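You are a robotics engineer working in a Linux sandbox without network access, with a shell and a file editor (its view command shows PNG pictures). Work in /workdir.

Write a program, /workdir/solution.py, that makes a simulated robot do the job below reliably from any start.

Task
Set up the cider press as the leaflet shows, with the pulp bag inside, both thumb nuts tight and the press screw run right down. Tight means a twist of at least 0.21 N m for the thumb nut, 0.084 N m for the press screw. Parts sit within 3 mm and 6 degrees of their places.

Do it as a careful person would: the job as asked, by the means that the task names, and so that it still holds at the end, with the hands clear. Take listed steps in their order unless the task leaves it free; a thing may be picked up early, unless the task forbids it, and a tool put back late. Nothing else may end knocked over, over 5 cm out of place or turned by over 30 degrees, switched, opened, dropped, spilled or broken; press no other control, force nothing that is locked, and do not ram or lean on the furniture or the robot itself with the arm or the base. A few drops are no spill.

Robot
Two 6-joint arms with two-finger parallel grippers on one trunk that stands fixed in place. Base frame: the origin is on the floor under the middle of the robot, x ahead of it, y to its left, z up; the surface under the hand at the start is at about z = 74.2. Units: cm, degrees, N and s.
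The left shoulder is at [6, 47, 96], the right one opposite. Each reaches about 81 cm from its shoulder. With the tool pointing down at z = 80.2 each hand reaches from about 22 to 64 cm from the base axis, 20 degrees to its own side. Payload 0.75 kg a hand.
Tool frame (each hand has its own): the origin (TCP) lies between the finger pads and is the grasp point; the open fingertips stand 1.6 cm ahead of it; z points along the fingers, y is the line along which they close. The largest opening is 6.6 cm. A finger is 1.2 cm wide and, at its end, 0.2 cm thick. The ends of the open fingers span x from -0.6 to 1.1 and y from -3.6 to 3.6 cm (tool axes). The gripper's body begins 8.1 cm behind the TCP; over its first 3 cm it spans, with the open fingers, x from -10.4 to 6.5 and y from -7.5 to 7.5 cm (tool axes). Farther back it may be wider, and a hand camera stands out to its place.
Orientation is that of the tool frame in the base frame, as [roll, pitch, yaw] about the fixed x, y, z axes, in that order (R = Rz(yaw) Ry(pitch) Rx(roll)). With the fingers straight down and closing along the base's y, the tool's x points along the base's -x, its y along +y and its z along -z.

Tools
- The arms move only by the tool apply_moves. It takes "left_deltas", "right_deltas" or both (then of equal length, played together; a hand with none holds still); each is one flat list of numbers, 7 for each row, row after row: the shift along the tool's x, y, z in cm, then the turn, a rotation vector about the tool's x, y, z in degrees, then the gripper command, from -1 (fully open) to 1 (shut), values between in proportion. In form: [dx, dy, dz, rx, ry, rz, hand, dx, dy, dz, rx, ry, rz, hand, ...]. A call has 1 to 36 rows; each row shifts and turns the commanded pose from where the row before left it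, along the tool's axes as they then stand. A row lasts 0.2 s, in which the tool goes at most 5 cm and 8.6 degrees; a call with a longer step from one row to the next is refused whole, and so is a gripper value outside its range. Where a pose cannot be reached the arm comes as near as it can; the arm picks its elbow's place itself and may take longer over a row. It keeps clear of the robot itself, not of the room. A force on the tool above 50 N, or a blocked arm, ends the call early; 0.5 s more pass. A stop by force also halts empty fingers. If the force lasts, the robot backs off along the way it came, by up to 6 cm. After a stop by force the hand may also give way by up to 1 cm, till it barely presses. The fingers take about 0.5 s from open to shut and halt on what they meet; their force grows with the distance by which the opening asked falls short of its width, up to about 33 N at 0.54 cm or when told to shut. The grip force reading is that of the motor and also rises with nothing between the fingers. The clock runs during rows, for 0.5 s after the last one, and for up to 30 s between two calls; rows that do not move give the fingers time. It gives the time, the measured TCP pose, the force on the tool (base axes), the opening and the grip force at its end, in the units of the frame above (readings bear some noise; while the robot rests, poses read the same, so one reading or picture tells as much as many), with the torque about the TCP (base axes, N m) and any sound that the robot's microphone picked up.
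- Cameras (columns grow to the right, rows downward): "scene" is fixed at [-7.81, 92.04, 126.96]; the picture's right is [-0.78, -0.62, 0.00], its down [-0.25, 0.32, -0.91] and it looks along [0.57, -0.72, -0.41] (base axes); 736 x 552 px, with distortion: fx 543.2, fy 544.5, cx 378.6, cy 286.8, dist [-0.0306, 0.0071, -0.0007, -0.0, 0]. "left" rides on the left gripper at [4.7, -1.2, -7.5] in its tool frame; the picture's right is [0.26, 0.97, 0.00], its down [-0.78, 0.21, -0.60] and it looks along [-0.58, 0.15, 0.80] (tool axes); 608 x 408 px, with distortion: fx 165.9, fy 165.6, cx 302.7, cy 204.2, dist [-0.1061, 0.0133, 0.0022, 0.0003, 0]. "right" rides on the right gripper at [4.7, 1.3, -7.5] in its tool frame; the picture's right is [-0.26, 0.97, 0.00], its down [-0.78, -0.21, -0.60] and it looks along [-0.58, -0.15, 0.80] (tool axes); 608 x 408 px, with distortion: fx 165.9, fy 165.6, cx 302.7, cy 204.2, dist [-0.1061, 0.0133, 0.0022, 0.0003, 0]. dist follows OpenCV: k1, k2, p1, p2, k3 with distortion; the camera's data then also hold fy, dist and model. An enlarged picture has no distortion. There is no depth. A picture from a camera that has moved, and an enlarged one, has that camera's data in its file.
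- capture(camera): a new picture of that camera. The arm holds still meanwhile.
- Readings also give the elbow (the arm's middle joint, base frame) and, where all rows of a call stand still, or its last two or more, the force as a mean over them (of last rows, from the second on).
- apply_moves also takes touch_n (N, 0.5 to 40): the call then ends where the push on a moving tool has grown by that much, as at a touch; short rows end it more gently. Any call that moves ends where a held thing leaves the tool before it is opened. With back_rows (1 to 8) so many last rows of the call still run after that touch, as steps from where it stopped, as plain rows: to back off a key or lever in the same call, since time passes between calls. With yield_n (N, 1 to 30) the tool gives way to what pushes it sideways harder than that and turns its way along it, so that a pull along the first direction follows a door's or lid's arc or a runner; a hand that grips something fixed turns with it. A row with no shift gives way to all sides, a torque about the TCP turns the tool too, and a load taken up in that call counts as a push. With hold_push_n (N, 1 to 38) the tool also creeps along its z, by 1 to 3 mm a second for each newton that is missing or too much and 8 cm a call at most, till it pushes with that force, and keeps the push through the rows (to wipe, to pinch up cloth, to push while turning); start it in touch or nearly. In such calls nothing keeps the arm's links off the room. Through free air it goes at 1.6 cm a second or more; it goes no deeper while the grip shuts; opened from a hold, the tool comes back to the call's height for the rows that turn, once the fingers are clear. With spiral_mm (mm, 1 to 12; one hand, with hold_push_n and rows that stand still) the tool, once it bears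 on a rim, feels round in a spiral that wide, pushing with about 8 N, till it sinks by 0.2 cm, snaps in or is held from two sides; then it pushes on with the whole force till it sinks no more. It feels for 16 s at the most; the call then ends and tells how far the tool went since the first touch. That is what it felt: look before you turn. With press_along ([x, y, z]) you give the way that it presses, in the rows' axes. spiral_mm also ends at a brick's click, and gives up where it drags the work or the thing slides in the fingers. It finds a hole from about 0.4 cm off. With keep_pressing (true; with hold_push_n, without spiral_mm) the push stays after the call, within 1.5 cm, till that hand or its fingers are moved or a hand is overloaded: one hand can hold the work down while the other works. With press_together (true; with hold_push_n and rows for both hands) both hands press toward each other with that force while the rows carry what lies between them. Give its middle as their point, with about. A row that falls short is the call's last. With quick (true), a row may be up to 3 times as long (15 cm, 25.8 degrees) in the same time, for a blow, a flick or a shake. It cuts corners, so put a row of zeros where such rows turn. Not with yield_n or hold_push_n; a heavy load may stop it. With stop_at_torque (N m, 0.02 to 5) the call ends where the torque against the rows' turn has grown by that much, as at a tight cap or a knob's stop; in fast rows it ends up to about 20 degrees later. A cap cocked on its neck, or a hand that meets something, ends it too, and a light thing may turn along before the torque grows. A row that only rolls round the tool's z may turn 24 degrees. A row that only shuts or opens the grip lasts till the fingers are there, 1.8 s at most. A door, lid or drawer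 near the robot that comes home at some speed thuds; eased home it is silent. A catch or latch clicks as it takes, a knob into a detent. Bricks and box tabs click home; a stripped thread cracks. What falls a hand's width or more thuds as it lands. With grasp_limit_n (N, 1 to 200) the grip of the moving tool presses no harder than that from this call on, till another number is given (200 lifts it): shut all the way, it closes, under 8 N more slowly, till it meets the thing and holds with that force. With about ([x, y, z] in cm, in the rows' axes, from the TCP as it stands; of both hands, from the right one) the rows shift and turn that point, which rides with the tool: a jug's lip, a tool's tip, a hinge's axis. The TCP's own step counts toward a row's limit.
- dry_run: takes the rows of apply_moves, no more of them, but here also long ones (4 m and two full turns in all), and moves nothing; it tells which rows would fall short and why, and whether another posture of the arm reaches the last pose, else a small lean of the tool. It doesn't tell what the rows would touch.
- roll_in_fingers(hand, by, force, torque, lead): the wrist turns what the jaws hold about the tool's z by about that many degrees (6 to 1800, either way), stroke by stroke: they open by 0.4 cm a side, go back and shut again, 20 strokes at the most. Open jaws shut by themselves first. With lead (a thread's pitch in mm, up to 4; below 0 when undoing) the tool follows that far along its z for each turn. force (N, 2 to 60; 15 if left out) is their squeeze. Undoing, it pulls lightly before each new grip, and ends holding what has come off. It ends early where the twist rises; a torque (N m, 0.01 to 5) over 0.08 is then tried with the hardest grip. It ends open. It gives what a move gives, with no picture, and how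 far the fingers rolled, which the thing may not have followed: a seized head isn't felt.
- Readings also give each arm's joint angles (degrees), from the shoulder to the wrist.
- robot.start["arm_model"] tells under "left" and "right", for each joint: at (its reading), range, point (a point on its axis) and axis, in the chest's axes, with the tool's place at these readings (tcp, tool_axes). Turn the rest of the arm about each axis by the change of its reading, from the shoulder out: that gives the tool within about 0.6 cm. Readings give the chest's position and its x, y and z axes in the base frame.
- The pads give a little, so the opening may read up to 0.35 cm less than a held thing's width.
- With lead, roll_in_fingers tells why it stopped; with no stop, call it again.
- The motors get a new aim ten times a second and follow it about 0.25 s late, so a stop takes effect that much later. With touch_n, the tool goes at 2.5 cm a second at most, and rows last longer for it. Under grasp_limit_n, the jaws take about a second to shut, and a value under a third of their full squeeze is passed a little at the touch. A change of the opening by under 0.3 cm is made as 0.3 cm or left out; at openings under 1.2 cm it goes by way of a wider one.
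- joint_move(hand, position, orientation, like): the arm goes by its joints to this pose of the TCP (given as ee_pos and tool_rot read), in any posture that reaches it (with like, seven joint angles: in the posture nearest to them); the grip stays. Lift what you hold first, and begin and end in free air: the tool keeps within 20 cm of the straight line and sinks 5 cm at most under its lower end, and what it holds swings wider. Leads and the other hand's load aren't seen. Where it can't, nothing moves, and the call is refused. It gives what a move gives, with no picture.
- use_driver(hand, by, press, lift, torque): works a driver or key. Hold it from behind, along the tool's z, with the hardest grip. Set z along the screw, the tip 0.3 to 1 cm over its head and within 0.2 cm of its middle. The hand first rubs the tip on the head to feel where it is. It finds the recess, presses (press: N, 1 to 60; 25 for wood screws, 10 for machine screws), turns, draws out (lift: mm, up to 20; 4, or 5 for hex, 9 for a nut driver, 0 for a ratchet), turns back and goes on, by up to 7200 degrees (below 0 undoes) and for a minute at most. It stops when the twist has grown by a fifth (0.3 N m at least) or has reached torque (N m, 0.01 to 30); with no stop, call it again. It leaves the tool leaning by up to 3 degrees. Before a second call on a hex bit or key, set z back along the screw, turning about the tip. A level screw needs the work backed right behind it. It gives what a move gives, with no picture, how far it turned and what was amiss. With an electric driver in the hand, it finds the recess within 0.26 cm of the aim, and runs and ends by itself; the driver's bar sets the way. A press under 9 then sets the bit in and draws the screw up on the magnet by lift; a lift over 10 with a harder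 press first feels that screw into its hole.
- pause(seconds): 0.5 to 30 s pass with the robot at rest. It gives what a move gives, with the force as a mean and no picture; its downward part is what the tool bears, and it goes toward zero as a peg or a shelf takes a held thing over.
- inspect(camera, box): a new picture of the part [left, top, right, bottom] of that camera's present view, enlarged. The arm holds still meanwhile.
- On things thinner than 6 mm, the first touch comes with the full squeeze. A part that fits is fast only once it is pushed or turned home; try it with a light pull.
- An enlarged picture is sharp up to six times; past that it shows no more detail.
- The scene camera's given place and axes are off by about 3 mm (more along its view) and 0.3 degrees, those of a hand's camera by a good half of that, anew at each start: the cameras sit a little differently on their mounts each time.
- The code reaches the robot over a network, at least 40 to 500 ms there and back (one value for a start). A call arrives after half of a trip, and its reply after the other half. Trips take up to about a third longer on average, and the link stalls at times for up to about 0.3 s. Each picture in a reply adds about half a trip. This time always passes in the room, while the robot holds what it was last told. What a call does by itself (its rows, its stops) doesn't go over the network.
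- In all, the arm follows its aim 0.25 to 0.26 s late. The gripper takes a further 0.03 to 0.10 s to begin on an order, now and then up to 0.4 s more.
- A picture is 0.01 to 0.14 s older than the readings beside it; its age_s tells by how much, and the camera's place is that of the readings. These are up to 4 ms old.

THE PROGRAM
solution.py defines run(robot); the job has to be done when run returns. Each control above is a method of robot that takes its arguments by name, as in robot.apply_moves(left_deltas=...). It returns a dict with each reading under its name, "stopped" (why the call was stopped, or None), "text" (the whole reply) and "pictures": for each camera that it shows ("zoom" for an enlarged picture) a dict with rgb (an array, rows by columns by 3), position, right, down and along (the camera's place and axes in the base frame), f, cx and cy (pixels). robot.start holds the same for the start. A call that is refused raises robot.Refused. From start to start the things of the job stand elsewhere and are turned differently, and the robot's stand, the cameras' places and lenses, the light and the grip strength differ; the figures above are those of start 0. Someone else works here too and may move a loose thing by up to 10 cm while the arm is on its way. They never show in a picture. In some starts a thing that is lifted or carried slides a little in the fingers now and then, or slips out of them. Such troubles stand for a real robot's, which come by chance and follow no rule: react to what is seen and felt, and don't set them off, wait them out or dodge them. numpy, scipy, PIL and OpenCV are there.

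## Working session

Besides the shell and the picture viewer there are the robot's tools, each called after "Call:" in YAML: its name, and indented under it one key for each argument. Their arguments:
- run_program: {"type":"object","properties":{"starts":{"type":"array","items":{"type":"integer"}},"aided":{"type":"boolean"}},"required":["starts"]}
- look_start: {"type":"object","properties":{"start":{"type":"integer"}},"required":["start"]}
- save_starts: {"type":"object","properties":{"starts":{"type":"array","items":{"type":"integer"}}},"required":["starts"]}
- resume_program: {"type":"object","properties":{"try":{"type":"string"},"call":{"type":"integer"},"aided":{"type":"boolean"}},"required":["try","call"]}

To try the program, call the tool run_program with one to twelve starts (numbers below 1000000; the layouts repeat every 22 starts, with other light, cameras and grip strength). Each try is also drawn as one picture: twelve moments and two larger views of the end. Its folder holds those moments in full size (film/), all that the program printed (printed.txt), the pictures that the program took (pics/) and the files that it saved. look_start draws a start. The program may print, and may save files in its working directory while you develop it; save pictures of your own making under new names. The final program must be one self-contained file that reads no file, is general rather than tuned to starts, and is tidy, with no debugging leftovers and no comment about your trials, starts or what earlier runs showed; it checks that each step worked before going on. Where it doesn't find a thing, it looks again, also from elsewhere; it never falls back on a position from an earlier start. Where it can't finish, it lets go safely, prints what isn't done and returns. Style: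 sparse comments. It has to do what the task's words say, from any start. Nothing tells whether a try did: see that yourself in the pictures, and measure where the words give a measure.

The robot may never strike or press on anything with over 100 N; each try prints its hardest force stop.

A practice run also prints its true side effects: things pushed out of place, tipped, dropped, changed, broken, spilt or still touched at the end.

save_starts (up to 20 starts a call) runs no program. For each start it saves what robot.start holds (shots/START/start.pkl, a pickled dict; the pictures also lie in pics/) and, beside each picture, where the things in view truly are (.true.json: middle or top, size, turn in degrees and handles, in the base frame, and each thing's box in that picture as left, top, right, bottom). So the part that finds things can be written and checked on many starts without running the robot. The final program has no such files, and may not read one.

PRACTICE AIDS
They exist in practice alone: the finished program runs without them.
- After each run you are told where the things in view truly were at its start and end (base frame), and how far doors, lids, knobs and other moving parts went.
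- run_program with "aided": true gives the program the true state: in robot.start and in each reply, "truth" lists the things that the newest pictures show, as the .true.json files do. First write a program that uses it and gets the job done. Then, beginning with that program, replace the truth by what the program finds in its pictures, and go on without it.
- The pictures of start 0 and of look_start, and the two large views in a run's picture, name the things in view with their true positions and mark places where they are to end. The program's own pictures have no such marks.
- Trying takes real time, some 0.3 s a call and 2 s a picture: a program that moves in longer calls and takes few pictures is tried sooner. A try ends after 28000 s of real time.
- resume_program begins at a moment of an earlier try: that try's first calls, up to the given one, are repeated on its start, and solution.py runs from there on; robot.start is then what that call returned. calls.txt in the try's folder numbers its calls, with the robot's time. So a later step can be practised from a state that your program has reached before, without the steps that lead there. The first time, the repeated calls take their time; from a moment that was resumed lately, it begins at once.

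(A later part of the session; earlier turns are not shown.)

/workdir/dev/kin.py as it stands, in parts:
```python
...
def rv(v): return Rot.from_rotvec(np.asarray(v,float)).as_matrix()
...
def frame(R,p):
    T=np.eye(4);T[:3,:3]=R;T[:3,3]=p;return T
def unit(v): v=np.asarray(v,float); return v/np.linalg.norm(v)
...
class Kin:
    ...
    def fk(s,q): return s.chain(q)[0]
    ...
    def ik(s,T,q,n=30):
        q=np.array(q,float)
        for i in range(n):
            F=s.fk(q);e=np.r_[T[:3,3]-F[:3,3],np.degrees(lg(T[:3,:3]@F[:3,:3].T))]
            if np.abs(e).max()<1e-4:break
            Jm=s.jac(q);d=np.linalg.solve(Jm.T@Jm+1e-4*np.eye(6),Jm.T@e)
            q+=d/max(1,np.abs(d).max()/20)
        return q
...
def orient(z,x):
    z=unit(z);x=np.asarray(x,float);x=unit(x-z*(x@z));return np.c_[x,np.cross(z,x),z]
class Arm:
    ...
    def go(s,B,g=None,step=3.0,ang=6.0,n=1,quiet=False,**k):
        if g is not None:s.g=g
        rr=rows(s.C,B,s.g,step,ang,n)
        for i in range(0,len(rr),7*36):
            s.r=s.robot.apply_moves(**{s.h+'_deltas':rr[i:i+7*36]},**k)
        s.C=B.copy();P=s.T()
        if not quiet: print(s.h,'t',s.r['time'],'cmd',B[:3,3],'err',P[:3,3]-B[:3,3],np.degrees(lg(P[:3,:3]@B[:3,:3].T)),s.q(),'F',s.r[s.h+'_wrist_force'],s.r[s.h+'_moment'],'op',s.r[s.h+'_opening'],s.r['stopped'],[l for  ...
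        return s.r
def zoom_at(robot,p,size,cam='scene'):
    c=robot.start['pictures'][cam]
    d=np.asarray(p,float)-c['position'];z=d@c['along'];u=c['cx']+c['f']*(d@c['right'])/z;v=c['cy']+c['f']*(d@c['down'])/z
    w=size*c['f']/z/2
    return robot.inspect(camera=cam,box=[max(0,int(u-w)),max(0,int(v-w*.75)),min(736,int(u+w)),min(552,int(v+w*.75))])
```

```bash
cd /workdir; cat runs/004_start0/printed.txt; ls runs/004_start0/pics
```

```text
left t 2.0 cmd [42. 20. 92.] err [ 0.04 -0.1   0.55] [-0.5 -0.4 -0.1] [36.8 21.1 87.   0.2 71.3 36.6] F [0.6, 0.0, 0.7] [0.03, 0.01, 0.03] op 6.61 None []
[36.86 21.68 87.21  0.02 71.15 36.8 ] [0.03 0.04 0.01]
0 0.3 [-0.21 -0.47 -0.22  0.17  0.07 -0.17] [-0.26 -0.48 -0.21  0.18  0.05 -0.2 ]
0 0.6 [-0.33 -0.41 -0.26  0.23  0.13 -0.11] [-0.36 -0.48 -0.21  0.28  0.05 -0.1 ]
0 0.9 [-0.28 -0.42 -0.1   0.23 -0.02 -0.16] [-0.26 -0.38 -0.21  0.28  0.05 -0.1 ]
0 1.2 [-0.34 -0.25 -0.23  0.21  0.08 -0.1 ] [-0.36 -0.28 -0.21  0.28  0.05 -0.1 ]
0 1.5 [-0.39 -0.24 -0.25  0.27  0.17 -0.17] [-0.36 -0.28 -0.21  0.28  0.15 -0.1 ]
0 1.8 [-0.3  -0.21 -0.21  0.25  0.24 -0.08] [-0.36 -0.18 -0.21  0.28  0.25 -0.1 ]
0 2.1 [-0.12 -0.16 -0.33  0.13  0.15 -0.06] [-0.16 -0.18 -0.21  0.18  0.05 -0.1 ]
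0 1.8 [ 0.17 -0.22 -0.23  0.15 -0.03 -0.08] [ 0.14 -0.18 -0.21  0.18 -0.05 -0.1 ]
0 1.5 [ 0.14 -0.18 -0.26  0.19  0.18 -0.12] [ 0.14 -0.18 -0.21  0.18  0.15 -0.1 ]
0 1.2 [ 0.08 -0.18 -0.16  0.19  0.08 -0.28] [ 0.14 -0.18 -0.21  0.18  0.15 -0.3 ]
0 0.9 [ 0.03 -0.19 -0.2   0.28  0.07 -0.25] [ 0.04 -0.18 -0.21  0.28  0.05 -0.3 ]
0 0.6 [ 0.31 -0.18 -0.1   0.04  0.   -0.  ] [ 0.34 -0.18 -0.21  0.08  0.15 -0.  ]
0 0.3 [ 0.14 -0.13 -0.18  0.19  0.05 -0.02] [ 0.14 -0.18 -0.21  0.18  0.15 -0.  ]
0 0.0 [ 0.07 -0.12 -0.24  0.34  0.11 -0.23] [ 0.04 -0.18 -0.21  0.38  0.15 -0.3 ]
0 -0.3 [ 0.18 -0.18 -0.14  0.28  0.   -0.21] [ 0.24 -0.08 -0.21  0.28  0.05 -0.2 ]
0 -0.6 [ 0.14 -0.14 -0.2   0.3  -0.12 -0.26] [ 0.14 -0.08 -0.21  0.28 -0.15 -0.2 ]
0 -0.9 [ 0.1  -0.14 -0.19  0.34  0.08 -0.31] [ 0.04 -0.08 -0.21  0.38  0.05 -0.3 ]
0 -1.2 [ 0.21 -0.14 -0.21  0.21 -0.06 -0.26] [ 0.24 -0.08 -0.21  0.28 -0.05 -0.3 ]
0 -1.5 [-0.07 -0.2  -0.13  0.25  0.15 -0.35] [-0.06 -0.08 -0.21  0.28  0.15 -0.3 ]
0 -1.8 [ 0.22 -0.17 -0.17  0.19  0.08 -0.14] [ 0.24 -0.08 -0.21  0.18  0.05 -0.1 ]
0 -2.1 [ 0.27 -0.14 -0.18  0.13 -0.02 -0.08] [ 0.24 -0.08 -0.21  0.18 -0.05 -0.1 ]
0 -1.8 [-0.02 -0.13 -0.19  0.13 -0.01 -0.07] [-0.06 -0.08 -0.21  0.18 -0.05 -0.1 ]
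0 -1.5 [-0.33 -0.09 -0.22  0.21 -0.09 -0.1 ] [-0.26 -0.08 -0.21  0.18 -0.15 -0.  ]
0 -1.2 [-0.35 -0.13 -0.2   0.19  0.07 -0.21] [-0.36 -0.08 -0.21  0.28  0.05 -0.2 ]
0 -0.9 [-0.51 -0.15 -0.13  0.42 -0.02 -0.34] [-0.46 -0.08 -0.21  0.48  0.05 -0.3 ]
0 -0.6 [-0.19 -0.14 -0.16  0.21 -0.1  -0.16] [-0.16 -0.08 -0.21  0.18 -0.05 -0.1 ]
0 -0.3 [-0.26 -0.14 -0.14  0.25  0.1  -0.14] [-0.26 -0.08 -0.21  0.28  0.15 -0.1 ]
0 0.0 [-0.4  -0.12 -0.19  0.23  0.27 -0.07] [-0.46 -0.08 -0.21  0.28  0.25 -0.1 ]
1 0.3 [-0.37 -0.41 -0.16  0.25  0.1  -0.05] [-0.36 -0.38 -0.21  0.28  0.15 -0.1 ]
1 0.6 [-0.3  -0.5  -0.19  0.25 -0.08 -0.18] [-0.26 -0.48 -0.21  0.28 -0.15 -0.2 ]
1 0.9 [-0.14 -0.27 -0.17  0.25 -0.14 -0.03] [-0.16 -0.28 -0.21  0.28 -0.05 -0.1 ]
1 1.2 [-0.16 -0.45 -0.15  0.25 -0.29 -0.04] [-0.16 -0.38 -0.21  0.28 -0.25 -0.1 ]
1 1.5 [-0.18 -0.37 -0.16  0.32 -0.07 -0.09] [-0.16 -0.38 -0.21  0.28 -0.05 -0.1 ]
1 1.8 [-0.15 -0.17 -0.13  0.3   0.03 -0.06] [-0.16 -0.18 -0.21  0.28  0.05 -0.1 ]
1 2.1 [-0.13 -0.47 -0.1   0.23 -0.07 -0.01] [-0.16 -0.48 -0.21  0.28  0.05 -0.1 ]
1 1.8 [-0.15 -0.12 -0.18  0.3   0.04 -0.06] [-0.16 -0.18 -0.21  0.28  0.05 -0.1 ]
1 1.5 [-0.16  0.07 -0.03  0.17 -0.16 -0.03] [-0.16  0.12 -0.21  0.18 -0.05 -0.  ]
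1 1.2 [-0.17  0.43 -0.16  0.19  0.27 -0.04] [-0.16  0.42 -0.21  0.18  0.25 -0.  ]
1 0.9 [-0.14  0.71 -0.12  0.13  0.17  0.01] [-0.16  0.72 -0.21  0.18  0.25 -0.  ]
1 0.6 [-0.18  1.03 -0.18  0.21  0.15 -0.06] [-0.16  1.02 -0.21  0.18  0.15 -0.  ]
1 0.3 [-0.14  1.15 -0.24  0.19  0.03 -0.01] [-0.16  1.12 -0.21  0.18 -0.05 -0.  ]
1 0.0 [-0.17  1.32 -0.24  0.21  0.02 -0.04] [-0.16  1.32 -0.21  0.18 -0.05 -0.  ]
1 -0.3 [-0.18  1.12 -0.17  0.34  0.11 -0.09] [-0.16  1.12 -0.21  0.28  0.15 -0.  ]
1 -0.6 [-0.13  1.4  -0.16  0.25  0.18 -0.02] [-0.16  1.42 -0.21  0.28  0.25 -0.  ]
1 -0.9 [-0.17  1.33 -0.25  0.08  0.27  0.  ] [-0.16  1.32 -0.21  0.08  0.25 -0.  ]
1 -1.2 [-0.17  1.26 -0.1   0.15  0.06 -0.01] [-0.16  1.32 -0.21  0.18  0.15 -0.  ]
1 -1.5 [-0.19  1.35 -0.19  0.25  0.16 -0.07] [-0.16  1.32 -0.21  0.18  0.15 -0.  ]
1 -1.8 [-0.17  1.38 -0.25  0.29  0.2   0.03] [-0.16  1.42 -0.21  0.28  0.15 -0.  ]
1 -2.1 [-0.09  1.4  -0.34  0.04  0.26  0.09] [-0.06  1.32 -0.21  0.08  0.15  0.2 ]
1 -1.8 [-0.07  1.03 -0.25 -0.    0.02  0.13] [-0.06  1.02 -0.21  0.08  0.05  0.2 ]
1 -1.5 [-0.09  0.69 -0.2   0.1  -0.19  0.07] [-0.06  0.72 -0.21  0.08 -0.15  0.2 ]
1 -1.2 [-0.07  0.39 -0.17  0.21  0.08  0.16] [-0.06  0.42 -0.21  0.18  0.15  0.1 ]
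1 -0.9 [-0.06  0.12 -0.21  0.21  0.09  0.17] [-0.06  0.12 -0.21  0.18  0.05  0.1 ]
1 -0.6 [-0.07 -0.19 -0.12  0.28  0.09 -0.36] [-0.06 -0.18 -0.21  0.28  0.15 -0.3 ]
1 -0.3 [-0.06 -0.44 -0.22  0.24 -0.08 -0.23] [-0.06 -0.48 -0.21  0.28 -0.05 -0.3 ]
1 0.0 [-0.06 -0.4  -0.12  0.23 -0.03 -0.24] [-0.06 -0.28 -0.21  0.28  0.05 -0.3 ]
2 0.3 [-0.07 -0.32 -0.22  0.3  -0.22 -0.27] [-0.06 -0.28 -0.21  0.28 -0.25 -0.3 ]
2 0.6 [-0.09 -0.3  -0.4   0.34 -0.13 -0.3 ] [-0.06 -0.28 -0.41  0.28 -0.15 -0.3 ]
2 0.9 [-0.06 -0.28 -0.54  0.23 -0.12 -0.23] [-0.06 -0.28 -0.51  0.28 -0.15 -0.3 ]
2 1.2 [-0.1  -0.29 -0.5   0.34 -0.15 -0.31] [-0.06 -0.28 -0.51  0.28 -0.15 -0.3 ]
2 1.5 [-0.06 -0.3  -0.31  0.27 -0.21 -0.25] [-0.06 -0.28 -0.31  0.28 -0.15 -0.3 ]
2 1.8 [-0.04 -0.12 -0.59  0.23 -0.13 -0.22] [-0.06 -0.08 -0.61  0.28 -0.15 -0.3 ]
2 2.1 [-0.07 -0.05 -0.66  0.25 -0.08 -0.26] [-0.06 -0.08 -0.61  0.28 -0.15 -0.3 ]
2 1.8 [-0.08 -0.06 -0.33  0.29  0.13 -0.29] [-0.06 -0.08 -0.31  0.28  0.15 -0.3 ]
2 1.5 [-0.06 -0.04 -0.    0.18  0.28 -0.34] [-0.06 -0.08 -0.01  0.18  0.25 -0.3 ]
2 1.2 [-0.03 -0.06  0.27  0.12  0.25 -0.28] [-0.06 -0.08  0.19  0.18  0.35 -0.3 ]
2 0.9 [-0.07 -0.01  0.14  0.16  0.35 -0.33] [-0.06 -0.08  0.19  0.18  0.35 -0.3 ]
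2 0.6 [-0.05 -0.09  0.35  0.14  0.15 -0.3 ] [-0.06 -0.08  0.29  0.18  0.25 -0.3 ]
2 0.3 [-0.07 -0.06  0.4   0.19  0.1  -0.33] [-0.06 -0.08  0.39  0.18  0.05 -0.3 ]
2 0.0 [-0.07 -0.02  0.2   0.17  0.21 -0.32] [-0.06 -0.08  0.19  0.18  0.15 -0.3 ]
2 -0.3 [-0.05 -0.05  0.39  0.13  0.13 -0.29] [-0.06 -0.08  0.39  0.18  0.15 -0.3 ]
2 -0.6 [-0.05 -0.08  0.2   0.13  0.14 -0.29] [-0.06 -0.08  0.19  0.18  0.15 -0.3 ]
2 -0.9 [-0.07 -0.07  0.43  0.21  0.14 -0.34] [-0.06 -0.08  0.39  0.18  0.15 -0.3 ]
2 -1.2 [-0.05 -0.04  0.17  0.13  0.24 -0.3 ] [-0.06 -0.08  0.19  0.18  0.25 -0.3 ]
2 -1.5 [-0.05 -0.01  0.35  0.13  0.32 -0.29] [-0.06 -0.08  0.39  0.18  0.25 -0.3 ]
2 -1.8 [-0.06 -0.06  0.64  0.19 -0.04 -0.23] [-0.06 -0.08  0.59  0.18 -0.05 -0.3 ]
2 -2.1 [-0.04 -0.15  0.51  0.13 -0.1  -0.2 ] [-0.06 -0.08  0.39  0.18 -0.05 -0.3 ]
2 -1.8 [-0.05 -0.11  0.05  0.13  0.02 -0.2 ] [-0.06 -0.08 -0.01  0.18  0.05 -0.3 ]
2 -1.5 [-0.06 -0.13 -0.23  0.22 -0.05 -0.24] [-0.06 -0.08 -0.31  0.18  0.05 -0.3 ]
2 -1.2 [-0.05 -0.15 -0.32  0.2  -0.09 -0.22] [-0.06 -0.08 -0.51  0.18  0.05 -0.3 ]
2 -0.9 [-0.09 -0.09 -0.23  0.28 -0.1  -0.28] [-0.06 -0.08 -0.31  0.28 -0.05 -0.3 ]
2 -0.6 [-0.08 -0.06 -0.46  0.26 -0.06 -0.26] [-0.06 -0.08 -0.51  0.28 -0.05 -0.3 ]
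2 -0.3 [-0.1  -0.11 -0.15  0.34 -0.18 -0.31] [-0.06 -0.08 -0.21  0.28 -0.15 -0.3 ]
2 0.0 [-0.1  -0.1  -0.38  0.4  -0.18 -0.33] [-0.06 -0.08 -0.51  0.38 -0.15 -0.3 ]
3 0.3 [-0.06 -0.09 -0.26  0.02 -0.25 -0.27] [-0.06 -0.08 -0.41  0.08 -0.15 -0.3 ]
3 0.6 [-0.04 -0.1  -0.3   0.29  0.02 -0.13] [-0.06 -0.08 -0.31  0.28  0.05 -0.2 ]
3 0.9 [-0.03 -0.1  -0.29 -0.01  0.02 -0.11] [-0.06 -0.08 -0.31  0.08  0.05 -0.2 ]
3 1.2 [-0.04 -0.05 -0.32  0.21 -0.   -0.19] [-0.06 -0.08 -0.41  0.28  0.05 -0.2 ]
3 1.5 [-0.07 -0.05 -0.31  0.15 -0.06 -0.3 ] [-0.06 -0.08 -0.31  0.08 -0.05 -0.2 ]
3 1.8 [-0.07 -0.05 -0.31 -0.15 -0.06 -0.3 ] [-0.06 -0.08 -0.31 -0.22 -0.05 -0.2 ]
3 2.1 [-0.04 -0.05 -0.31  0.16 -0.13 -0.15] [-0.06 -0.08 -0.31  0.18 -0.05 -0.2 ]
3 1.8 [-0.07 -0.03 -0.29  0.23 -0.12 -0.21] [-0.06 -0.08 -0.31  0.28 -0.05 -0.2 ]
3 1.5 [-0.04 -0.08 -0.29  0.29 -0.03 -0.11] [-0.06 -0.08 -0.31  0.38 -0.05 -0.2 ]
3 1.2 [-0.09  0.01 -0.38  0.36  0.01 -0.19] [-0.06 -0.08 -0.31  0.28 -0.05 -0.1 ]
3 0.9 [-0.07 -0.06 -0.32  0.43  0.06 -0.19] [-0.06 -0.08 -0.31  0.38  0.05 -0.1 ]
3 0.6 [-0.09 -0.08 -0.24  0.5   0.05 -0.24] [-0.06 -0.08 -0.31  0.48  0.15 -0.1 ]
3 0.3 [-0.08 -0.04 -0.32  0.78  0.22 -0.22] [-0.06 -0.08 -0.31  0.78  0.15 -0.1 ]
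3 -0.0 [-0.04 -0.02 -0.36  0.32  0.29  0.16] [-0.06 -0.08 -0.31  0.28  0.25  0.1 ]
3 -0.3 [-0.05 -0.04 -0.31  0.49  0.08 -0.11] [-0.06 -0.08 -0.31  0.48  0.05 -0.1 ]
3 -0.6 [-0.03 -0.08 -0.28  0.5   0.06 -0.1 ] [-0.06 -0.08 -0.31  0.48  0.05 -0.1 ]
3 -0.9 [-0.08 -0.06 -0.26  0.39  0.18 -0.12] [-0.06 -0.08 -0.31  0.38  0.25 -0.1 ]
3 -1.2 [-0.09 -0.05 -0.29  0.69  0.19 -0.13] [-0.06 -0.08 -0.31  0.68  0.25 -0.1 ]
3 -1.5 [-0.08 -0.04 -0.34  0.38  0.29 -0.02] [-0.06 -0.08 -0.31  0.38  0.25 -0.  ]
3 -1.8 [-0.05 -0.02 -0.36  0.53  0.27 -0.24] [-0.06 -0.08 -0.31  0.58  0.15 -0.3 ]
3 -2.1 [-0.05 -0.11 -0.26  0.62  0.16 -0.28] [-0.06 -0.08 -0.31  0.68  0.25 -0.3 ]
3 -1.8 [-0.05 -0.11 -0.26  0.32  0.16 -0.28] [-0.06 -0.08 -0.31  0.38  0.25 -0.3 ]
3 -1.5 [-0.05 -0.12 -0.24  0.02  0.15 -0.27] [-0.06 -0.08 -0.31  0.08  0.25 -0.2 ]
3 -1.2 [-0.03 -0.1  -0.25 -0.13  0.16 -0.2 ] [-0.06 -0.08 -0.31 -0.02  0.25 -0.2 ]
3 -0.9 [-0.04 -0.02 -0.36 -0.11  0.1   0.09] [-0.06 -0.08 -0.31 -0.02  0.05  0.1 ]
3 -0.6 [-0.04 -0.06 -0.3  -0.1  -0.02  0.08] [-0.06 -0.08 -0.31 -0.12 -0.05 -0.  ]
3 -0.3 [-0.09 -0.11 -0.18  0.3  -0.2  -0.19] [-0.06 -0.08 -0.31  0.28 -0.05 -0.2 ]
3 0.0 [-0.08 -0.08 -0.22  0.   -0.21 -0.19] [-0.06 -0.08 -0.31 -0.02 -0.15 -0.2 ]
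4 0.3 [-0.1  -0.05 -0.24  0.06 -0.43 -0.22] [-0.06 -0.08 -0.31  0.08 -0.45 -0.2 ]
4 0.6 [-0.08 -0.09 -0.22  0.04 -0.07 -0.2 ] [-0.06 -0.08 -0.31  0.08 -0.05 -0.2 ]
4 0.9 [-0.02 -0.05 -0.24 -0.   -0.11 -0.12] [-0.06 -0.08 -0.31  0.08 -0.05 -0.2 ]
4 1.2 [-0.08 -0.04 -0.26  0.1  -0.1  -0.21] [-0.06 -0.08 -0.31  0.08 -0.15 -0.2 ]
4 1.5 [-0.06 -0.1  -0.2   0.14 -0.18 -0.21] [-0.06 -0.08 -0.31  0.18 -0.15 -0.2 ]
4 1.8 [-0.1  -0.05 -0.29  0.18 -0.22 -0.26] [-0.06 -0.08 -0.31  0.18 -0.25 -0.2 ]
4 2.1 [-0.06 -0.02 -0.32  0.21 -0.16 -0.13] [-0.06 -0.08 -0.31  0.18 -0.25 -0.2 ]
4 1.8 [-0.05 -0.05 -0.24  0.19  0.23 -0.12] [-0.06 -0.08 -0.31  0.18  0.25 -0.2 ]
4 1.5 [-0.03 -0.06 -0.24  0.1   0.1  -0.17] [-0.06 -0.08 -0.31  0.18  0.15 -0.2 ]
4 1.2 [-0.06 -0.02 -0.3   0.18  0.36 -0.22] [-0.06 -0.08 -0.31  0.18  0.35 -0.2 ]
4 0.9 [-0.06 -0.1  -0.18  0.12  0.04 -0.2 ] [-0.06 -0.08 -0.31  0.18  0.15 -0.2 ]
4 0.6 [-0.06 -0.07 -0.22  0.12  0.36 -0.2 ] [-0.06 -0.08 -0.31  0.18  0.35 -0.2 ]
4 0.3 [-0.06 -0.07 -0.24  0.15  0.02 -0.21] [-0.06 -0.08 -0.31  0.18  0.05 -0.2 ]
4 0.0 [-0.06 -0.07 -0.24  0.15  0.32 -0.21] [-0.06 -0.08 -0.31  0.18  0.35 -0.2 ]
4 -0.3 [-0.08 -0.12 -0.15  0.17 -0.05 -0.24] [-0.06 -0.08 -0.31  0.18  0.05 -0.2 ]
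4 -0.6 [-0.09 -0.1  -0.17  0.17  0.26 -0.24] [-0.06 -0.08 -0.31  0.18  0.25 -0.2 ]
4 -0.9 [-0.04 -0.09 -0.21  0.11  0.   -0.18] [-0.06 -0.08 -0.31  0.18  0.05 -0.2 ]
4 -1.2 [-0.05 -0.08 -0.23  0.11  0.31 -0.19] [-0.06 -0.08 -0.31  0.18  0.35 -0.2 ]
4 -1.5 [-0.05 -0.08 -0.23  0.11  0.61 -0.19] [-0.06 -0.08 -0.31  0.18  0.55 -0.2 ]
4 -1.8 [-0.07 -0.02 -0.29  0.19  0.35 -0.15] [-0.06 -0.08 -0.31  0.18  0.35 -0.2 ]
4 -2.1 [-0.05 -0.05 -0.29  0.13  0.1  -0.12] [-0.06 -0.08 -0.31  0.18  0.05 -0.2 ]
4 -1.8 [-0.1  -0.01 -0.33  0.24  0.09 -0.19] [-0.06 -0.08 -0.31  0.18  0.05 -0.2 ]
4 -1.5 [-0.06 -0.09 -0.18  0.22 -0.13 -0.15] [-0.06 -0.08 -0.31  0.18 -0.05 -0.2 ]
4 -1.2 [-0.05 -0.01 -0.32  0.24 -0.02 -0.14] [-0.06 -0.08 -0.31  0.28 -0.05 -0.2 ]
4 -0.9 [-0.07 -0.04 -0.27  0.3  -0.25 -0.18] [-0.06 -0.08 -0.31  0.28 -0.25 -0.2 ]
4 -0.6 [-0.07 -0.06 -0.24  0.26  0.22 -0.15] [-0.06 -0.08 -0.31  0.28  0.25 -0.2 ]
4 -0.3 [-0.07 -0.06 -0.24  0.26 -0.08 -0.15] [-0.06 -0.08 -0.31  0.28 -0.05 -0.2 ]
4 0.0 [-0.07 -0.07 -0.23  0.3  -0.16 -0.17] [-0.06 -0.08 -0.31  0.28 -0.15 -0.2 ]
5 0.3 [-0.07 -0.07 -0.23  0.3  -0.16 -0.47] [-0.06 -0.08 -0.31  0.38 -0.15 -0.5 ]
5 0.6 [-0.08 -0.02 -0.28  0.13 -0.03 -0.32] [-0.06 -0.08 -0.31  0.08 -0.05 -0.3 ]
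5 0.9 [-0.08 -0.01 -0.3   0.27 -0.01 -0.46] [-0.06 -0.08 -0.31  0.28 -0.05 -0.4 ]
5 1.2 [-0.08 -0.01 -0.3   0.27 -0.01 -0.76] [-0.06 -0.08 -0.31  0.28 -0.05 -0.7 ]
5 1.5 [-0.08 -0.09 -0.21  0.25  0.11 -0.26] [-0.06 -0.08 -0.31  0.28  0.15 -0.2 ]
5 1.8 [-0.07 -0.1  -0.18  0.25  0.1  -0.55] [-0.06 -0.08 -0.31  0.28  0.15 -0.5 ]
5 2.1 [-0.07 -0.03 -0.29  0.12 -0.02 -0.41] [-0.06 -0.08 -0.31  0.18 -0.05 -0.4 ]
5 1.8 [-0.09 -0.06 -0.24  0.18  0.04 -0.05] [-0.06 -0.08 -0.31  0.18  0.05 -0.  ]
5 1.5 [-0.02 -0.06 -0.25  0.1   0.11  0.34] [-0.06 -0.08 -0.31  0.18  0.05  0.3 ]
5 1.2 [-0.04 -0.09 -0.2   0.33  0.04  0.05] [-0.06 -0.08 -0.31  0.38  0.15  0.1 ]
5 0.9 [-0.03 -0.07 -0.22  0.2  -0.11  0.2 ] [-0.06 -0.08 -0.31  0.28 -0.05  0.2 ]
5 0.6 [-0.04 -0.03 -0.27  0.25  0.12  0.18] [-0.06 -0.08 -0.31  0.28  0.05  0.1 ]
5 0.3 [-0.04 -0.07 -0.16  0.14 -0.26  0.11] [-0.06 -0.08 -0.21  0.18 -0.25  0.1 ]
5 0.0 [-0.04 -0.06 -0.17  0.21 -0.17  0.29] [-0.06 -0.08 -0.21  0.18 -0.15  0.2 ]
5 -0.3 [-0.03 -0.01 -0.23  0.23  0.2   0.19] [-0.06 -0.08 -0.21  0.28  0.15  0.2 ]
5 -0.6 [-0.04 -0.01 -0.25  0.17  0.14  0.41] [-0.06 -0.08 -0.21  0.18  0.05  0.5 ]
5 -0.9 [-0.04 -0.03 -0.22  0.11  0.05  0.72] [-0.06 -0.08 -0.21  0.18  0.05  0.7 ]
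5 -1.2 [-0.07 -0.04 -0.21  0.34  0.01 -0.08] [-0.06 -0.08 -0.21  0.28  0.05 -0.  ]
5 -1.5 [-0.06 -0.06 -0.16  0.22 -0.17  0.07] [-0.06 -0.08 -0.21  0.28 -0.15  0.1 ]
5 -1.8 [-0.07 -0.06 -0.16  0.22 -0.17  0.35] [-0.06 -0.08 -0.21  0.18 -0.15  0.4 ]
5 -2.1 [-0.07 -0.03 -0.22  0.23  0.21  0.15] [-0.06 -0.08 -0.21  0.18  0.15  0.2 ]
5 -1.8 [-0.07 -0.02 -0.23  0.32  0.16 -0.17] [-0.06 -0.08 -0.21  0.28  0.15 -0.2 ]
5 -1.5 [-0.08 -0.03 -0.22  0.26  0.07 -0.07] [-0.06 -0.08 -0.21  0.18  0.05 -0.  ]
5 -1.2 [-0.03 -0.05 -0.18  0.11  0.03 -0.27] [-0.06 -0.08 -0.21  0.18  0.05 -0.3 ]
5 -0.9 [-0.04 -0.09 -0.11  0.34 -0.03 -0.45] [-0.06 -0.08 -0.21  0.38  0.05 -0.5 ]
5 -0.6 [-0.03 -0.07 -0.15  0.19 -0.04 -0.29] [-0.06 -0.08 -0.21  0.28 -0.05 -0.3 ]
5 -0.3 [-0.03 -0.04 -0.19  0.34 -0.   -0.44] [-0.06 -0.08 -0.21  0.38 -0.05 -0.4 ]
5 0.0 [-0.07 -0.07 -0.16  0.17  0.1  -0.23] [-0.06 -0.08 -0.21  0.18  0.15 -0.2 ]
left t 155.4 cmd [55.47 19.86 89.57] err [ 0.04 -0.3   0.56] [-0.2  -0.08 -0.09] [ 29.   23.8 100.8   0.    9.4   0.2] F [0.7, -0.5, 0.3] [0.02, 0.04, 0.0] op 6.61 None []
left t 156.9 cmd [57.98 18.48 83.79] err [-0.51 -0.12 -0.13] [ 0.23  0.71 -0.29] [29.1 34.6 95.9  1.1  4.3 -1. ] F [-2.1, 2.3, 1.4] [0.01, 0.08, -0.02] op 6.61 None []
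left t 158.7 cmd [60.5 17.1 81. ] err [-0.35 -0.19 -0.04] [ 0.03  0.48 -0.16] [29.  42.4 87.2  0.6  5.  -0.4] F [-2.8, 0.6, 0.5] [-0.01, -0.04, 0.01] op 6.61 None []
left t 161.3 cmd [60.5 17.1 81. ] err [0.72 1.51 0.08] [-0.7   0.63  2.22] [27.1 42.5 86.9  1.9  5.  -0.8] F [1.1, 2.2, 1.4] [-0.24, 0.18, -0.04] op 1.37 None []
left t 162.9 cmd [59.62 17.58 81.  ] err [1.43 1.14 0.09] [-1.46 -0.12  2.65] [27.1 42.1 88.3  2.6  3.  -1. ] F [17.9, -4.2, 0.0] [-0.28, 0.4, -0.13] op 1.37 None []
left t 164.0 cmd [58.75 18.06 81.  ] err [1.34 0.92 0.07] [-2.2  -0.1   3.22] [27.4 40.7 91.4  3.1  1.  -0.5] F [15.2, -6.2, 0.5] [-0.33, 0.0, 0.1] op 1.34 None []
left t 165.3 cmd [57.87 18.54 81.  ] err [1.23 0.75 0.09] [-2.37  0.19  3.34] [27.6 39.3 94.3  3.7 -0.3 -0.7] F [14.7, -6.5, 0.1] [-0.39, -0.01, 0.13] op 1.34 None []
left t 166.4 cmd [56.99 19.02 81.  ] err [1.12 0.65 0.06] [-1.99  0.03  2.77] [27.7 37.9 97.2  2.3 -1.8  0.1] F [13.7, -6.3, 0.0] [-0.31, 0.07, 0.09] op 1.34 None []
left t 167.6 cmd [56.12 19.5  81.  ] err [1.15 0.43 0.03] [-1.5  -0.2   2.15] [27.8 36.8 99.6 -0.1 -3.1  1.8] F [15.2, -6.0, 0.3] [-0.24, 0.06, 0.09] op 1.34 None []
left t 168.9 cmd [55.24 19.99 81.  ] err [1.05 0.19 0.  ] [-1.2  -0.35  1.51] [ 28.1  35.6 102.2  -0.9  -4.4   2. ] F [16.1, -7.0, -0.1] [-0.12, -0.01, 0.07] op 1.32 None []
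left t 170.5 cmd [55.24 19.99 82.  ] err [ 0.48  0.22 -0.95] [-0.69  0.63  1.22] [ 28.3  34.8 102.9  -1.3  -3.3   2.4] F [12.8, -6.4, -3.0] [-0.19, -0.04, 0.04] op 1.32 None []
left t 171.6 cmd [55.24 19.99 83.  ] err [-0.05  0.24 -1.93] [-0.16  1.82  1.06] [ 28.5  34.1 103.3  -1.5  -1.8   2.8] F [12.4, -7.9, -8.2] [-0.21, -0.02, 0.11] op 1.29 None []
left t 172.7 cmd [55.24 19.99 84.  ] err [-0.5   0.18 -2.89] [0.37 3.01 1.  ] [ 28.9  33.6 103.4  -1.7   0.    3.3] F [10.2, -6.1, -10.1] [-0.31, 0.01, 0.1] op 1.29 None []
left t 173.8 cmd [55.24 19.99 85.  ] err [-0.73  0.13 -3.87] [0.94 3.62 0.82] [ 29.   33.4 103.4  -1.1   1.2   2.5] F [11.5, -7.6, -10.6] [-0.26, 0.02, 0.08] op 1.29 None []
left t 176.6 cmd [55.24 19.99 81.  ] err [-0.55  0.3  -0.01] [0.28 1.71 0.48] [ 28.7  33.7 104.4  -1.5  -2.3   2.2] F [-26.4, 15.9, 16.2] [0.04, 0.35, -0.04] op 1.32 None []
left t 178.9 cmd [55.24 19.99 81.  ] err [-0.21  0.01  0.  ] [-0.22  0.62 -0.05] [ 28.7  34.2 104.1  -5.5  -3.8   5.8] F [-2.8, 1.1, 1.3] [0.03, 0.05, 0.0] op 6.61 None []
left t 181.2 cmd [50.21 22.75 86.57] err [ 0.1  -0.14 -0.65] [-0.05  0.64 -0.01] [ 28.7  20.4 116.9  -6.1  -2.6   6.3] F [2.0, -1.4, -1.6] [-0.06, -0.04, -0.01] op 6.61 None []
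000_left.json
000_left.png
000_right.json
000_right.png
000_scene.json
000_scene.png
197_left.json
197_left.png
199_left.json
199_left.png
201_left.json
201_left.png
202_zoom.json
202_zoom.png
205_left.json
205_left.png
213_zoom.json
213_zoom.png
214_left.json
214_left.png
219_zoom.json
219_zoom.png
220_left.json
220_left.png
```

```bash
cd /workdir; cat > dev/mont.py <<'EOF'
import sys,cv2,numpy as np,glob,os
def mont(files,out,cols=2,w=608):
    ims=[]
    for f in files:
        im=cv2.imread(f) if isinstance(f,str) else f
        h=int(w*408/608)
        s=min(w/im.shape[1],h/im.shape[0]);im=cv2.resize(im,None,fx=s,fy=s,interpolation=cv2.INTER_AREA)
        c=np.zeros((h,w,3),np.uint8);c[:im.shape[0],:im.shape[1]]=im[:h,:w]
        if isinstance(f,str): cv2.putText(c,os.path.basename(f)[:-4],(4,h-6),0,.5,(0,255,255),1)
        ims.append(c)
    while len(ims)%cols: ims.append(np.zeros_like(ims[0]))
    cv2.imwrite(out,np.vstack([np.hstack(ims[i:i+cols]) for i in range(0,len(ims),cols)]))
if __name__=='__main__':
    a=sys.argv[1:];cols=int(a[0]);w=int(a[1]);mont(a[2:],'/workdir/tmp/a.png',cols,w)
EOF
python3 dev/mont.py 2 608 runs/004_start0/pics/{199_left,201_left,202_zoom,205_left,213_zoom,219_zoom}.png
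```

```text
(no output)
```

View /workdir/tmp/a.png

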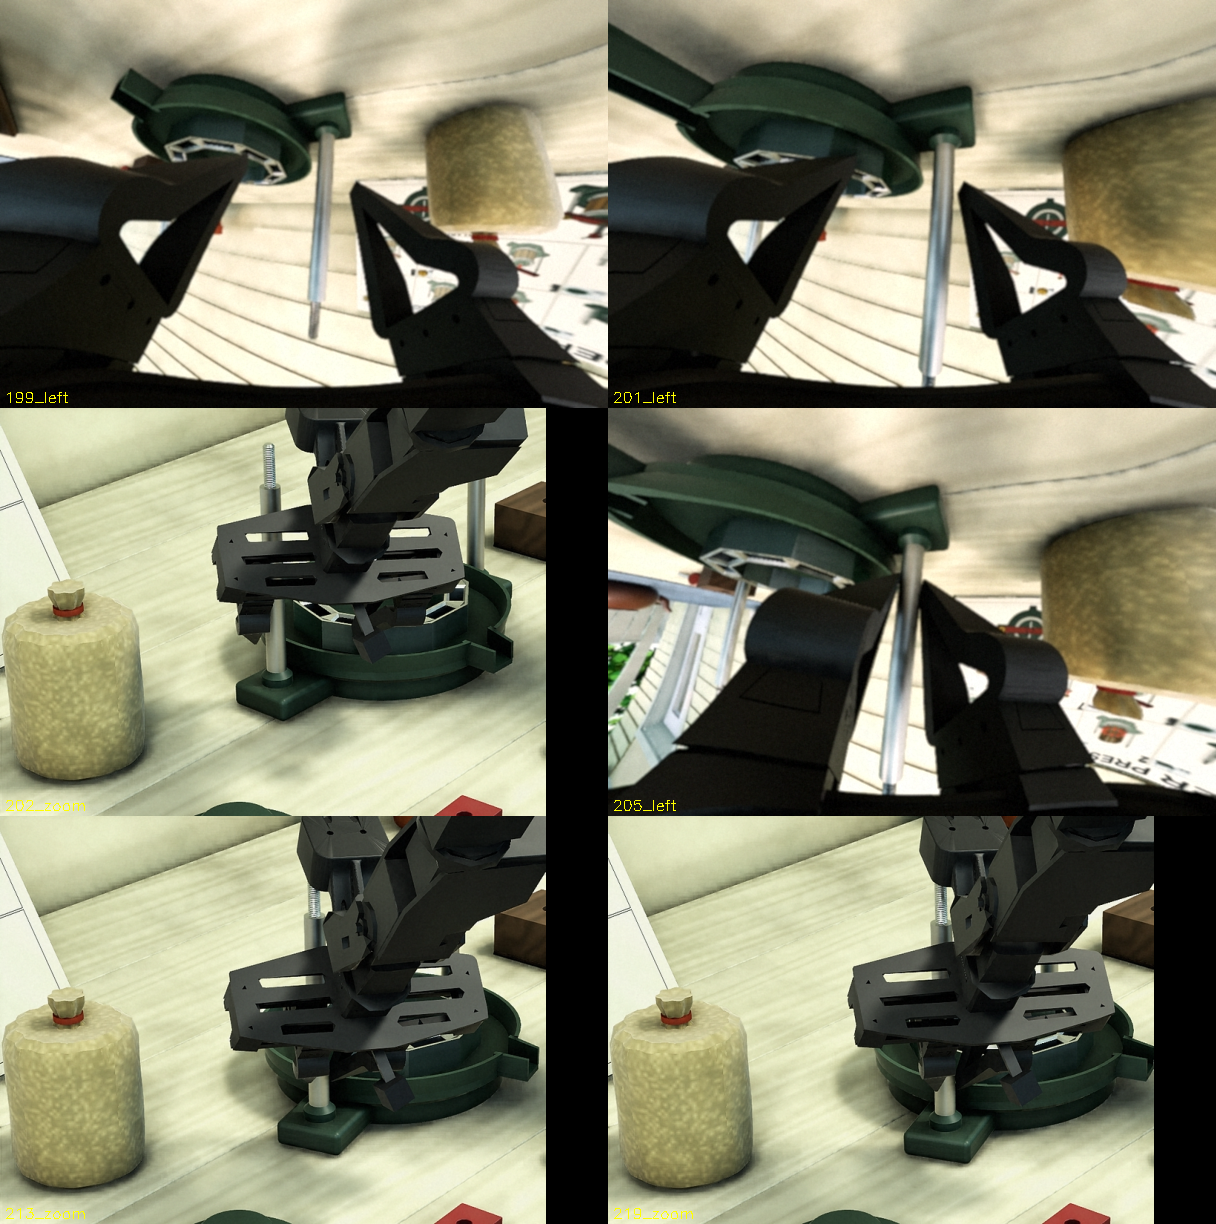

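```bash
cd /workdir; cat > solution.py <<'EOF'
import sys; sys.path.insert(0,'/workdir/dev')
from kin import *
def run(robot):
    tr={t['name']:t for t in robot.start['truth']}
    L=Arm(robot,'left');Rr=Arm(robot,'right')
    log=[]
    def snap(A,box=None):
        r=robot.capture(camera=A.h) if box is None else robot.inspect(camera=A.h,box=box)
        p=list(r['pictures'].values())[0]
        log.append(dict(h=A.h,pic=p,r={k:v for k,v in A.r.items() if k not in('pictures','truth')}))
        return p
    def zoom(A,p0,pt,size):
        d=np.asarray(pt,float)-p0['position'];z=d@p0['along'];x,y=d@p0['right']/z,d@p0['down']/z
        r2=x*x+y*y;k=1-.1061*r2+.0133*r2*r2
        u=p0['cx']+p0['f']*x*k;v=p0['cy']+p0['f']*y*k;w=size*p0['f']/z/2*k
        snap(A,[max(0,int(u-w)),max(0,int(v-w*.67)),min(608,int(u+w)),min(408,int(v+w*.67))])
    b=np.array(tr['press base']['centre']);z0=tr['press base']['foot_top_z'][0]
    rng=np.random.default_rng(1)
    for A,sh in((L,np.array([6,47,96.])),(Rr,np.array([6,-47,96.]))):
        home=A.C.copy()
        for i in range(40):
            for tries in range(2000):
                p=np.r_[b[:2]+rng.uniform(-14,14,2),z0+rng.uniform(23,30)]
                d=unit((p-sh)*[1,1,0]);tilt=rv(rng.normal(0,.25,3)*[1,1,0]+np.cross([0,0,-1],d)*.15)
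                R=tilt@rv([0,0,rng.uniform(-1.7,1.7)])@orient([0,0,-1],-d)
                T=frame(R,p);w=p-20*R[:,2]
                c=p+R@[4.7,0,-7.5];v=R.T@(np.r_[b[:2],z0+4]-c);v/=np.linalg.norm(v)
                q=A.k.ik(T,A.q())
                if np.linalg.norm(w-sh)<58 and -.2<v[0]/v[2]<.45 and abs(v[1]/v[2])<.5 and abs(q[5])<150 and abs(q[3])<80 and np.abs(A.k.fk(q)-T).max()<.01:break
            A.go(T,quiet=True,step=4,ang=8)
            p0=snap(A)
            if i<12: zoom(A,p0,np.r_[b[:2],z0+4],28)
        if A is L:
            for n,h,size in(('top hoop',6,18),('pulp bag',15,14),('pressing plate',6,14),('crossbeam',10,30),('thumb nut',5,7)):
                o=np.array(tr[n]['centre'])
                for yaw in(0,1.2):
                    d=unit((o-sh)*[1,1,0]);R=rv([0,0,yaw])@orient([0,0,-1],-d)
                    A.go(frame(A.C[:3,:3],np.r_[A.C[:2,3],z0+24]),quiet=True)
                    p=np.r_[o[:2],z0+h]-R[:,0]*2
                    A.go(frame(R,np.r_[p[:2],z0+24]),quiet=True,step=4,ang=8);A.go(frame(R,p),quiet=True)
                    p0=snap(A);zoom(A,p0,o,size)
            A.go(frame(A.C[:3,:3],np.r_[A.C[:2,3],z0+24]),quiet=True)
            A.go(frame(home[:3,:3],[30,35,z0+28]),quiet=True)
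    pickle.dump(dict(log=log,start=robot.start),open('log.pkl','wb'))
    for n,size in(('press base',30),('press base',16),('top hoop',16),('pulp bag',18),('pressing plate',12),('thumb nut',10),('oak stave',20)):
        o=np.array(tr[n]['centre'])
        if size==16 and n=='press base':o[2]=z0+3
        try:zoom_at(robot,o,size)
        except Exception as e:print(e)
EOF
```

```text
(no output)
```

Call:
run_program:
  starts: [5,4]
  aided: true

```text
start 5: the program ran to its end; ended at 343 s after 243 calls; force stops 0; side effects: none; picture: runs/005_start5/film.png
truly, at the start (base frame, cm): press base middle [42.0, 2.3, 83.1], turned -95.0 degrees; oak stave middle [26.6, -23.2, 80.4], turned -77.0 degrees; oak stave middle [27.9, -28.6, 80.4], turned -77.0 degrees; oak stave middle [29.1, -34.0, 80.4], turned -77.0 degrees; oak stave middle [30.4, -39.4, 80.4], turned -77.0 degrees; oak stave middle [31.6, -44.7, 80.4], turned -77.0 degrees; oak stave middle [34.3, -21.4, 80.4], turned -77.0 degrees; oak stave middle [35.6, -26.8, 80.4], turned -77.0 degrees; oak stave middle [36.8, -32.2, 80.4], turned -77.0 degrees; oak stave middle [38.1, -37.6, 80.4], turned -77.0 degrees; oak stave middle [39.3, -43.0, 80.4], turned -77.0 degrees; top hoop middle [44.8, 45.0, 74.4], turned -153.0 degrees; pulp bag middle [54.1, 25.0, 79.6], turned -54.0 degrees; pressing plate middle [39.8, 23.9, 74.9], turned -113.0 degrees; crossbeam middle [28.0, 36.8, 74.4], turned 92.0 degrees; thumb nut middle [27.8, 9.9, 74.2], turned -16.0 degrees
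truly, at the end (base frame, cm): press base middle [42.0, 2.3, 83.1], turned -95.0 degrees; oak stave middle [26.6, -23.2, 80.4], turned -77.0 degrees; oak stave middle [27.9, -28.6, 80.4], turned -77.0 degrees; oak stave middle [29.1, -34.0, 80.4], turned -77.0 degrees; oak stave middle [30.4, -39.4, 80.4], turned -77.0 degrees; oak stave middle [31.6, -44.7, 80.4], turned -77.0 degrees; oak stave middle [34.3, -21.4, 80.4], turned -77.0 degrees; oak stave middle [35.6, -26.8, 80.4], turned -77.0 degrees; oak stave middle [36.8, -32.2, 80.4], turned -77.0 degrees; oak stave middle [38.1, -37.6, 80.4], turned -77.0 degrees; oak stave middle [39.3, -43.0, 80.4], turned -77.0 degrees; top hoop middle [44.8, 45.0, 74.4], turned -153.0 degrees; pulp bag middle [54.1, 25.0, 79.6], turned -54.0 degrees; pressing plate middle [39.8, 23.9, 74.9], turned -113.0 degrees; crossbeam middle [28.0, 36.8, 74.4], turned 92.0 degrees; thumb nut middle [25.3, 2.8, 74.2], turned -16.0 degrees

start 4: the program ran to its end; ended at 280 s after 243 calls; force stops 0; side effects: none; picture: runs/005_start4/film.png
truly, at the start (base frame, cm): press base middle [46.7, -2.8, 84.7], turned -91.0 degrees; oak stave middle [26.7, -26.6, 82.0], turned -85.0 degrees; oak stave middle [27.2, -32.4, 82.0], turned -85.0 degrees; oak stave middle [27.7, -38.1, 82.0], turned -85.0 degrees; oak stave middle [28.2, -43.8, 82.0], turned -85.0 degrees; oak stave middle [28.7, -49.5, 82.0], turned -85.0 degrees; oak stave middle [34.9, -26.0, 82.0], turned -85.0 degrees; oak stave middle [35.4, -31.7, 82.0], turned -85.0 degrees; oak stave middle [35.8, -37.4, 82.0], turned -85.0 degrees; oak stave middle [36.3, -43.1, 82.0], turned -85.0 degrees; oak stave middle [36.8, -48.8, 82.0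], turned -85.0 degrees; top hoop middle [46.6, 34.9, 75.8], turned 5.0 degrees; pulp bag middle [59.6, 17.7, 81.1], turned -82.0 degrees; pressing plate middle [45.3, 19.5, 76.3], turned -93.0 degrees; crossbeam middle [33.1, 30.6, 75.8], turned 85.0 degrees; thumb nut middle [31.0, 4.8, 75.5], turned -114.0 degrees
truly, at the end (base frame, cm): press base middle [46.7, -2.8, 84.7], turned -91.0 degrees; oak stave middle [26.7, -26.6, 82.0], turned -85.0 degrees; oak stave middle [27.2, -32.4, 82.0], turned -85.0 degrees; oak stave middle [27.7, -38.1, 82.0], turned -85.0 degrees; oak stave middle [28.2, -43.8, 82.0], turned -85.0 degrees; oak stave middle [28.7, -49.5, 82.0], turned -85.0 degrees; oak stave middle [34.9, -26.0, 82.0], turned -85.0 degrees; oak stave middle [35.4, -31.7, 82.0], turned -85.0 degrees; oak stave middle [35.8, -37.4, 82.0], turned -85.0 degrees; oak stave middle [36.3, -43.1, 82.0], turned -85.0 degrees; oak stave middle [36.8, -48.8, 82.0], turned -85.0 degrees; top hoop middle [46.6, 34.9, 75.8], turned 5.0 degrees; pulp bag middle [59.6, 17.7, 81.1], turned -82.0 degrees; pressing plate middle [45.3, 19.5, 76.3], turned -93.0 degrees; crossbeam middle [33.1, 30.6, 75.8], turned 85.0 degrees; thumb nut middle [31.0, 4.8, 75.5], turned -114.0 degrees
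```

```bash
cd /workdir; ls runs/005_start5/pics/*zoom.png | xargs -n1 basename | tr '\n' ' '; python3 dev/mont.py 3 500 $(ls runs/005_start5/pics/*zoom.png | head -22 | tail -12)
```

```text
003_zoom.png 006_zoom.png 010_zoom.png 014_zoom.png 018_zoom.png 021_zoom.png 025_zoom.png 029_zoom.png 032_zoom.png 036_zoom.png 040_zoom.png 044_zoom.png 117_zoom.png 123_zoom.png 129_zoom.png 135_zoom.png 140_zoom.png 146_zoom.png 152_zoom.png 157_zoom.png 163_zoom.png 169_zoom.png 175_zoom.png 178_zoom.png 181_zoom.png 185_zoom.png 188_zoom.png 191_zoom.png 194_zoom.png 198_zoom.png 201_zoom.png 204_zoom.png 207_zoom.png 210_zoom.png 273_zoom.png 274_zoom.png 275_zoom.png 276_zoom.png 277_zoom.png 278_zoom.png 279_zoom.png 
```

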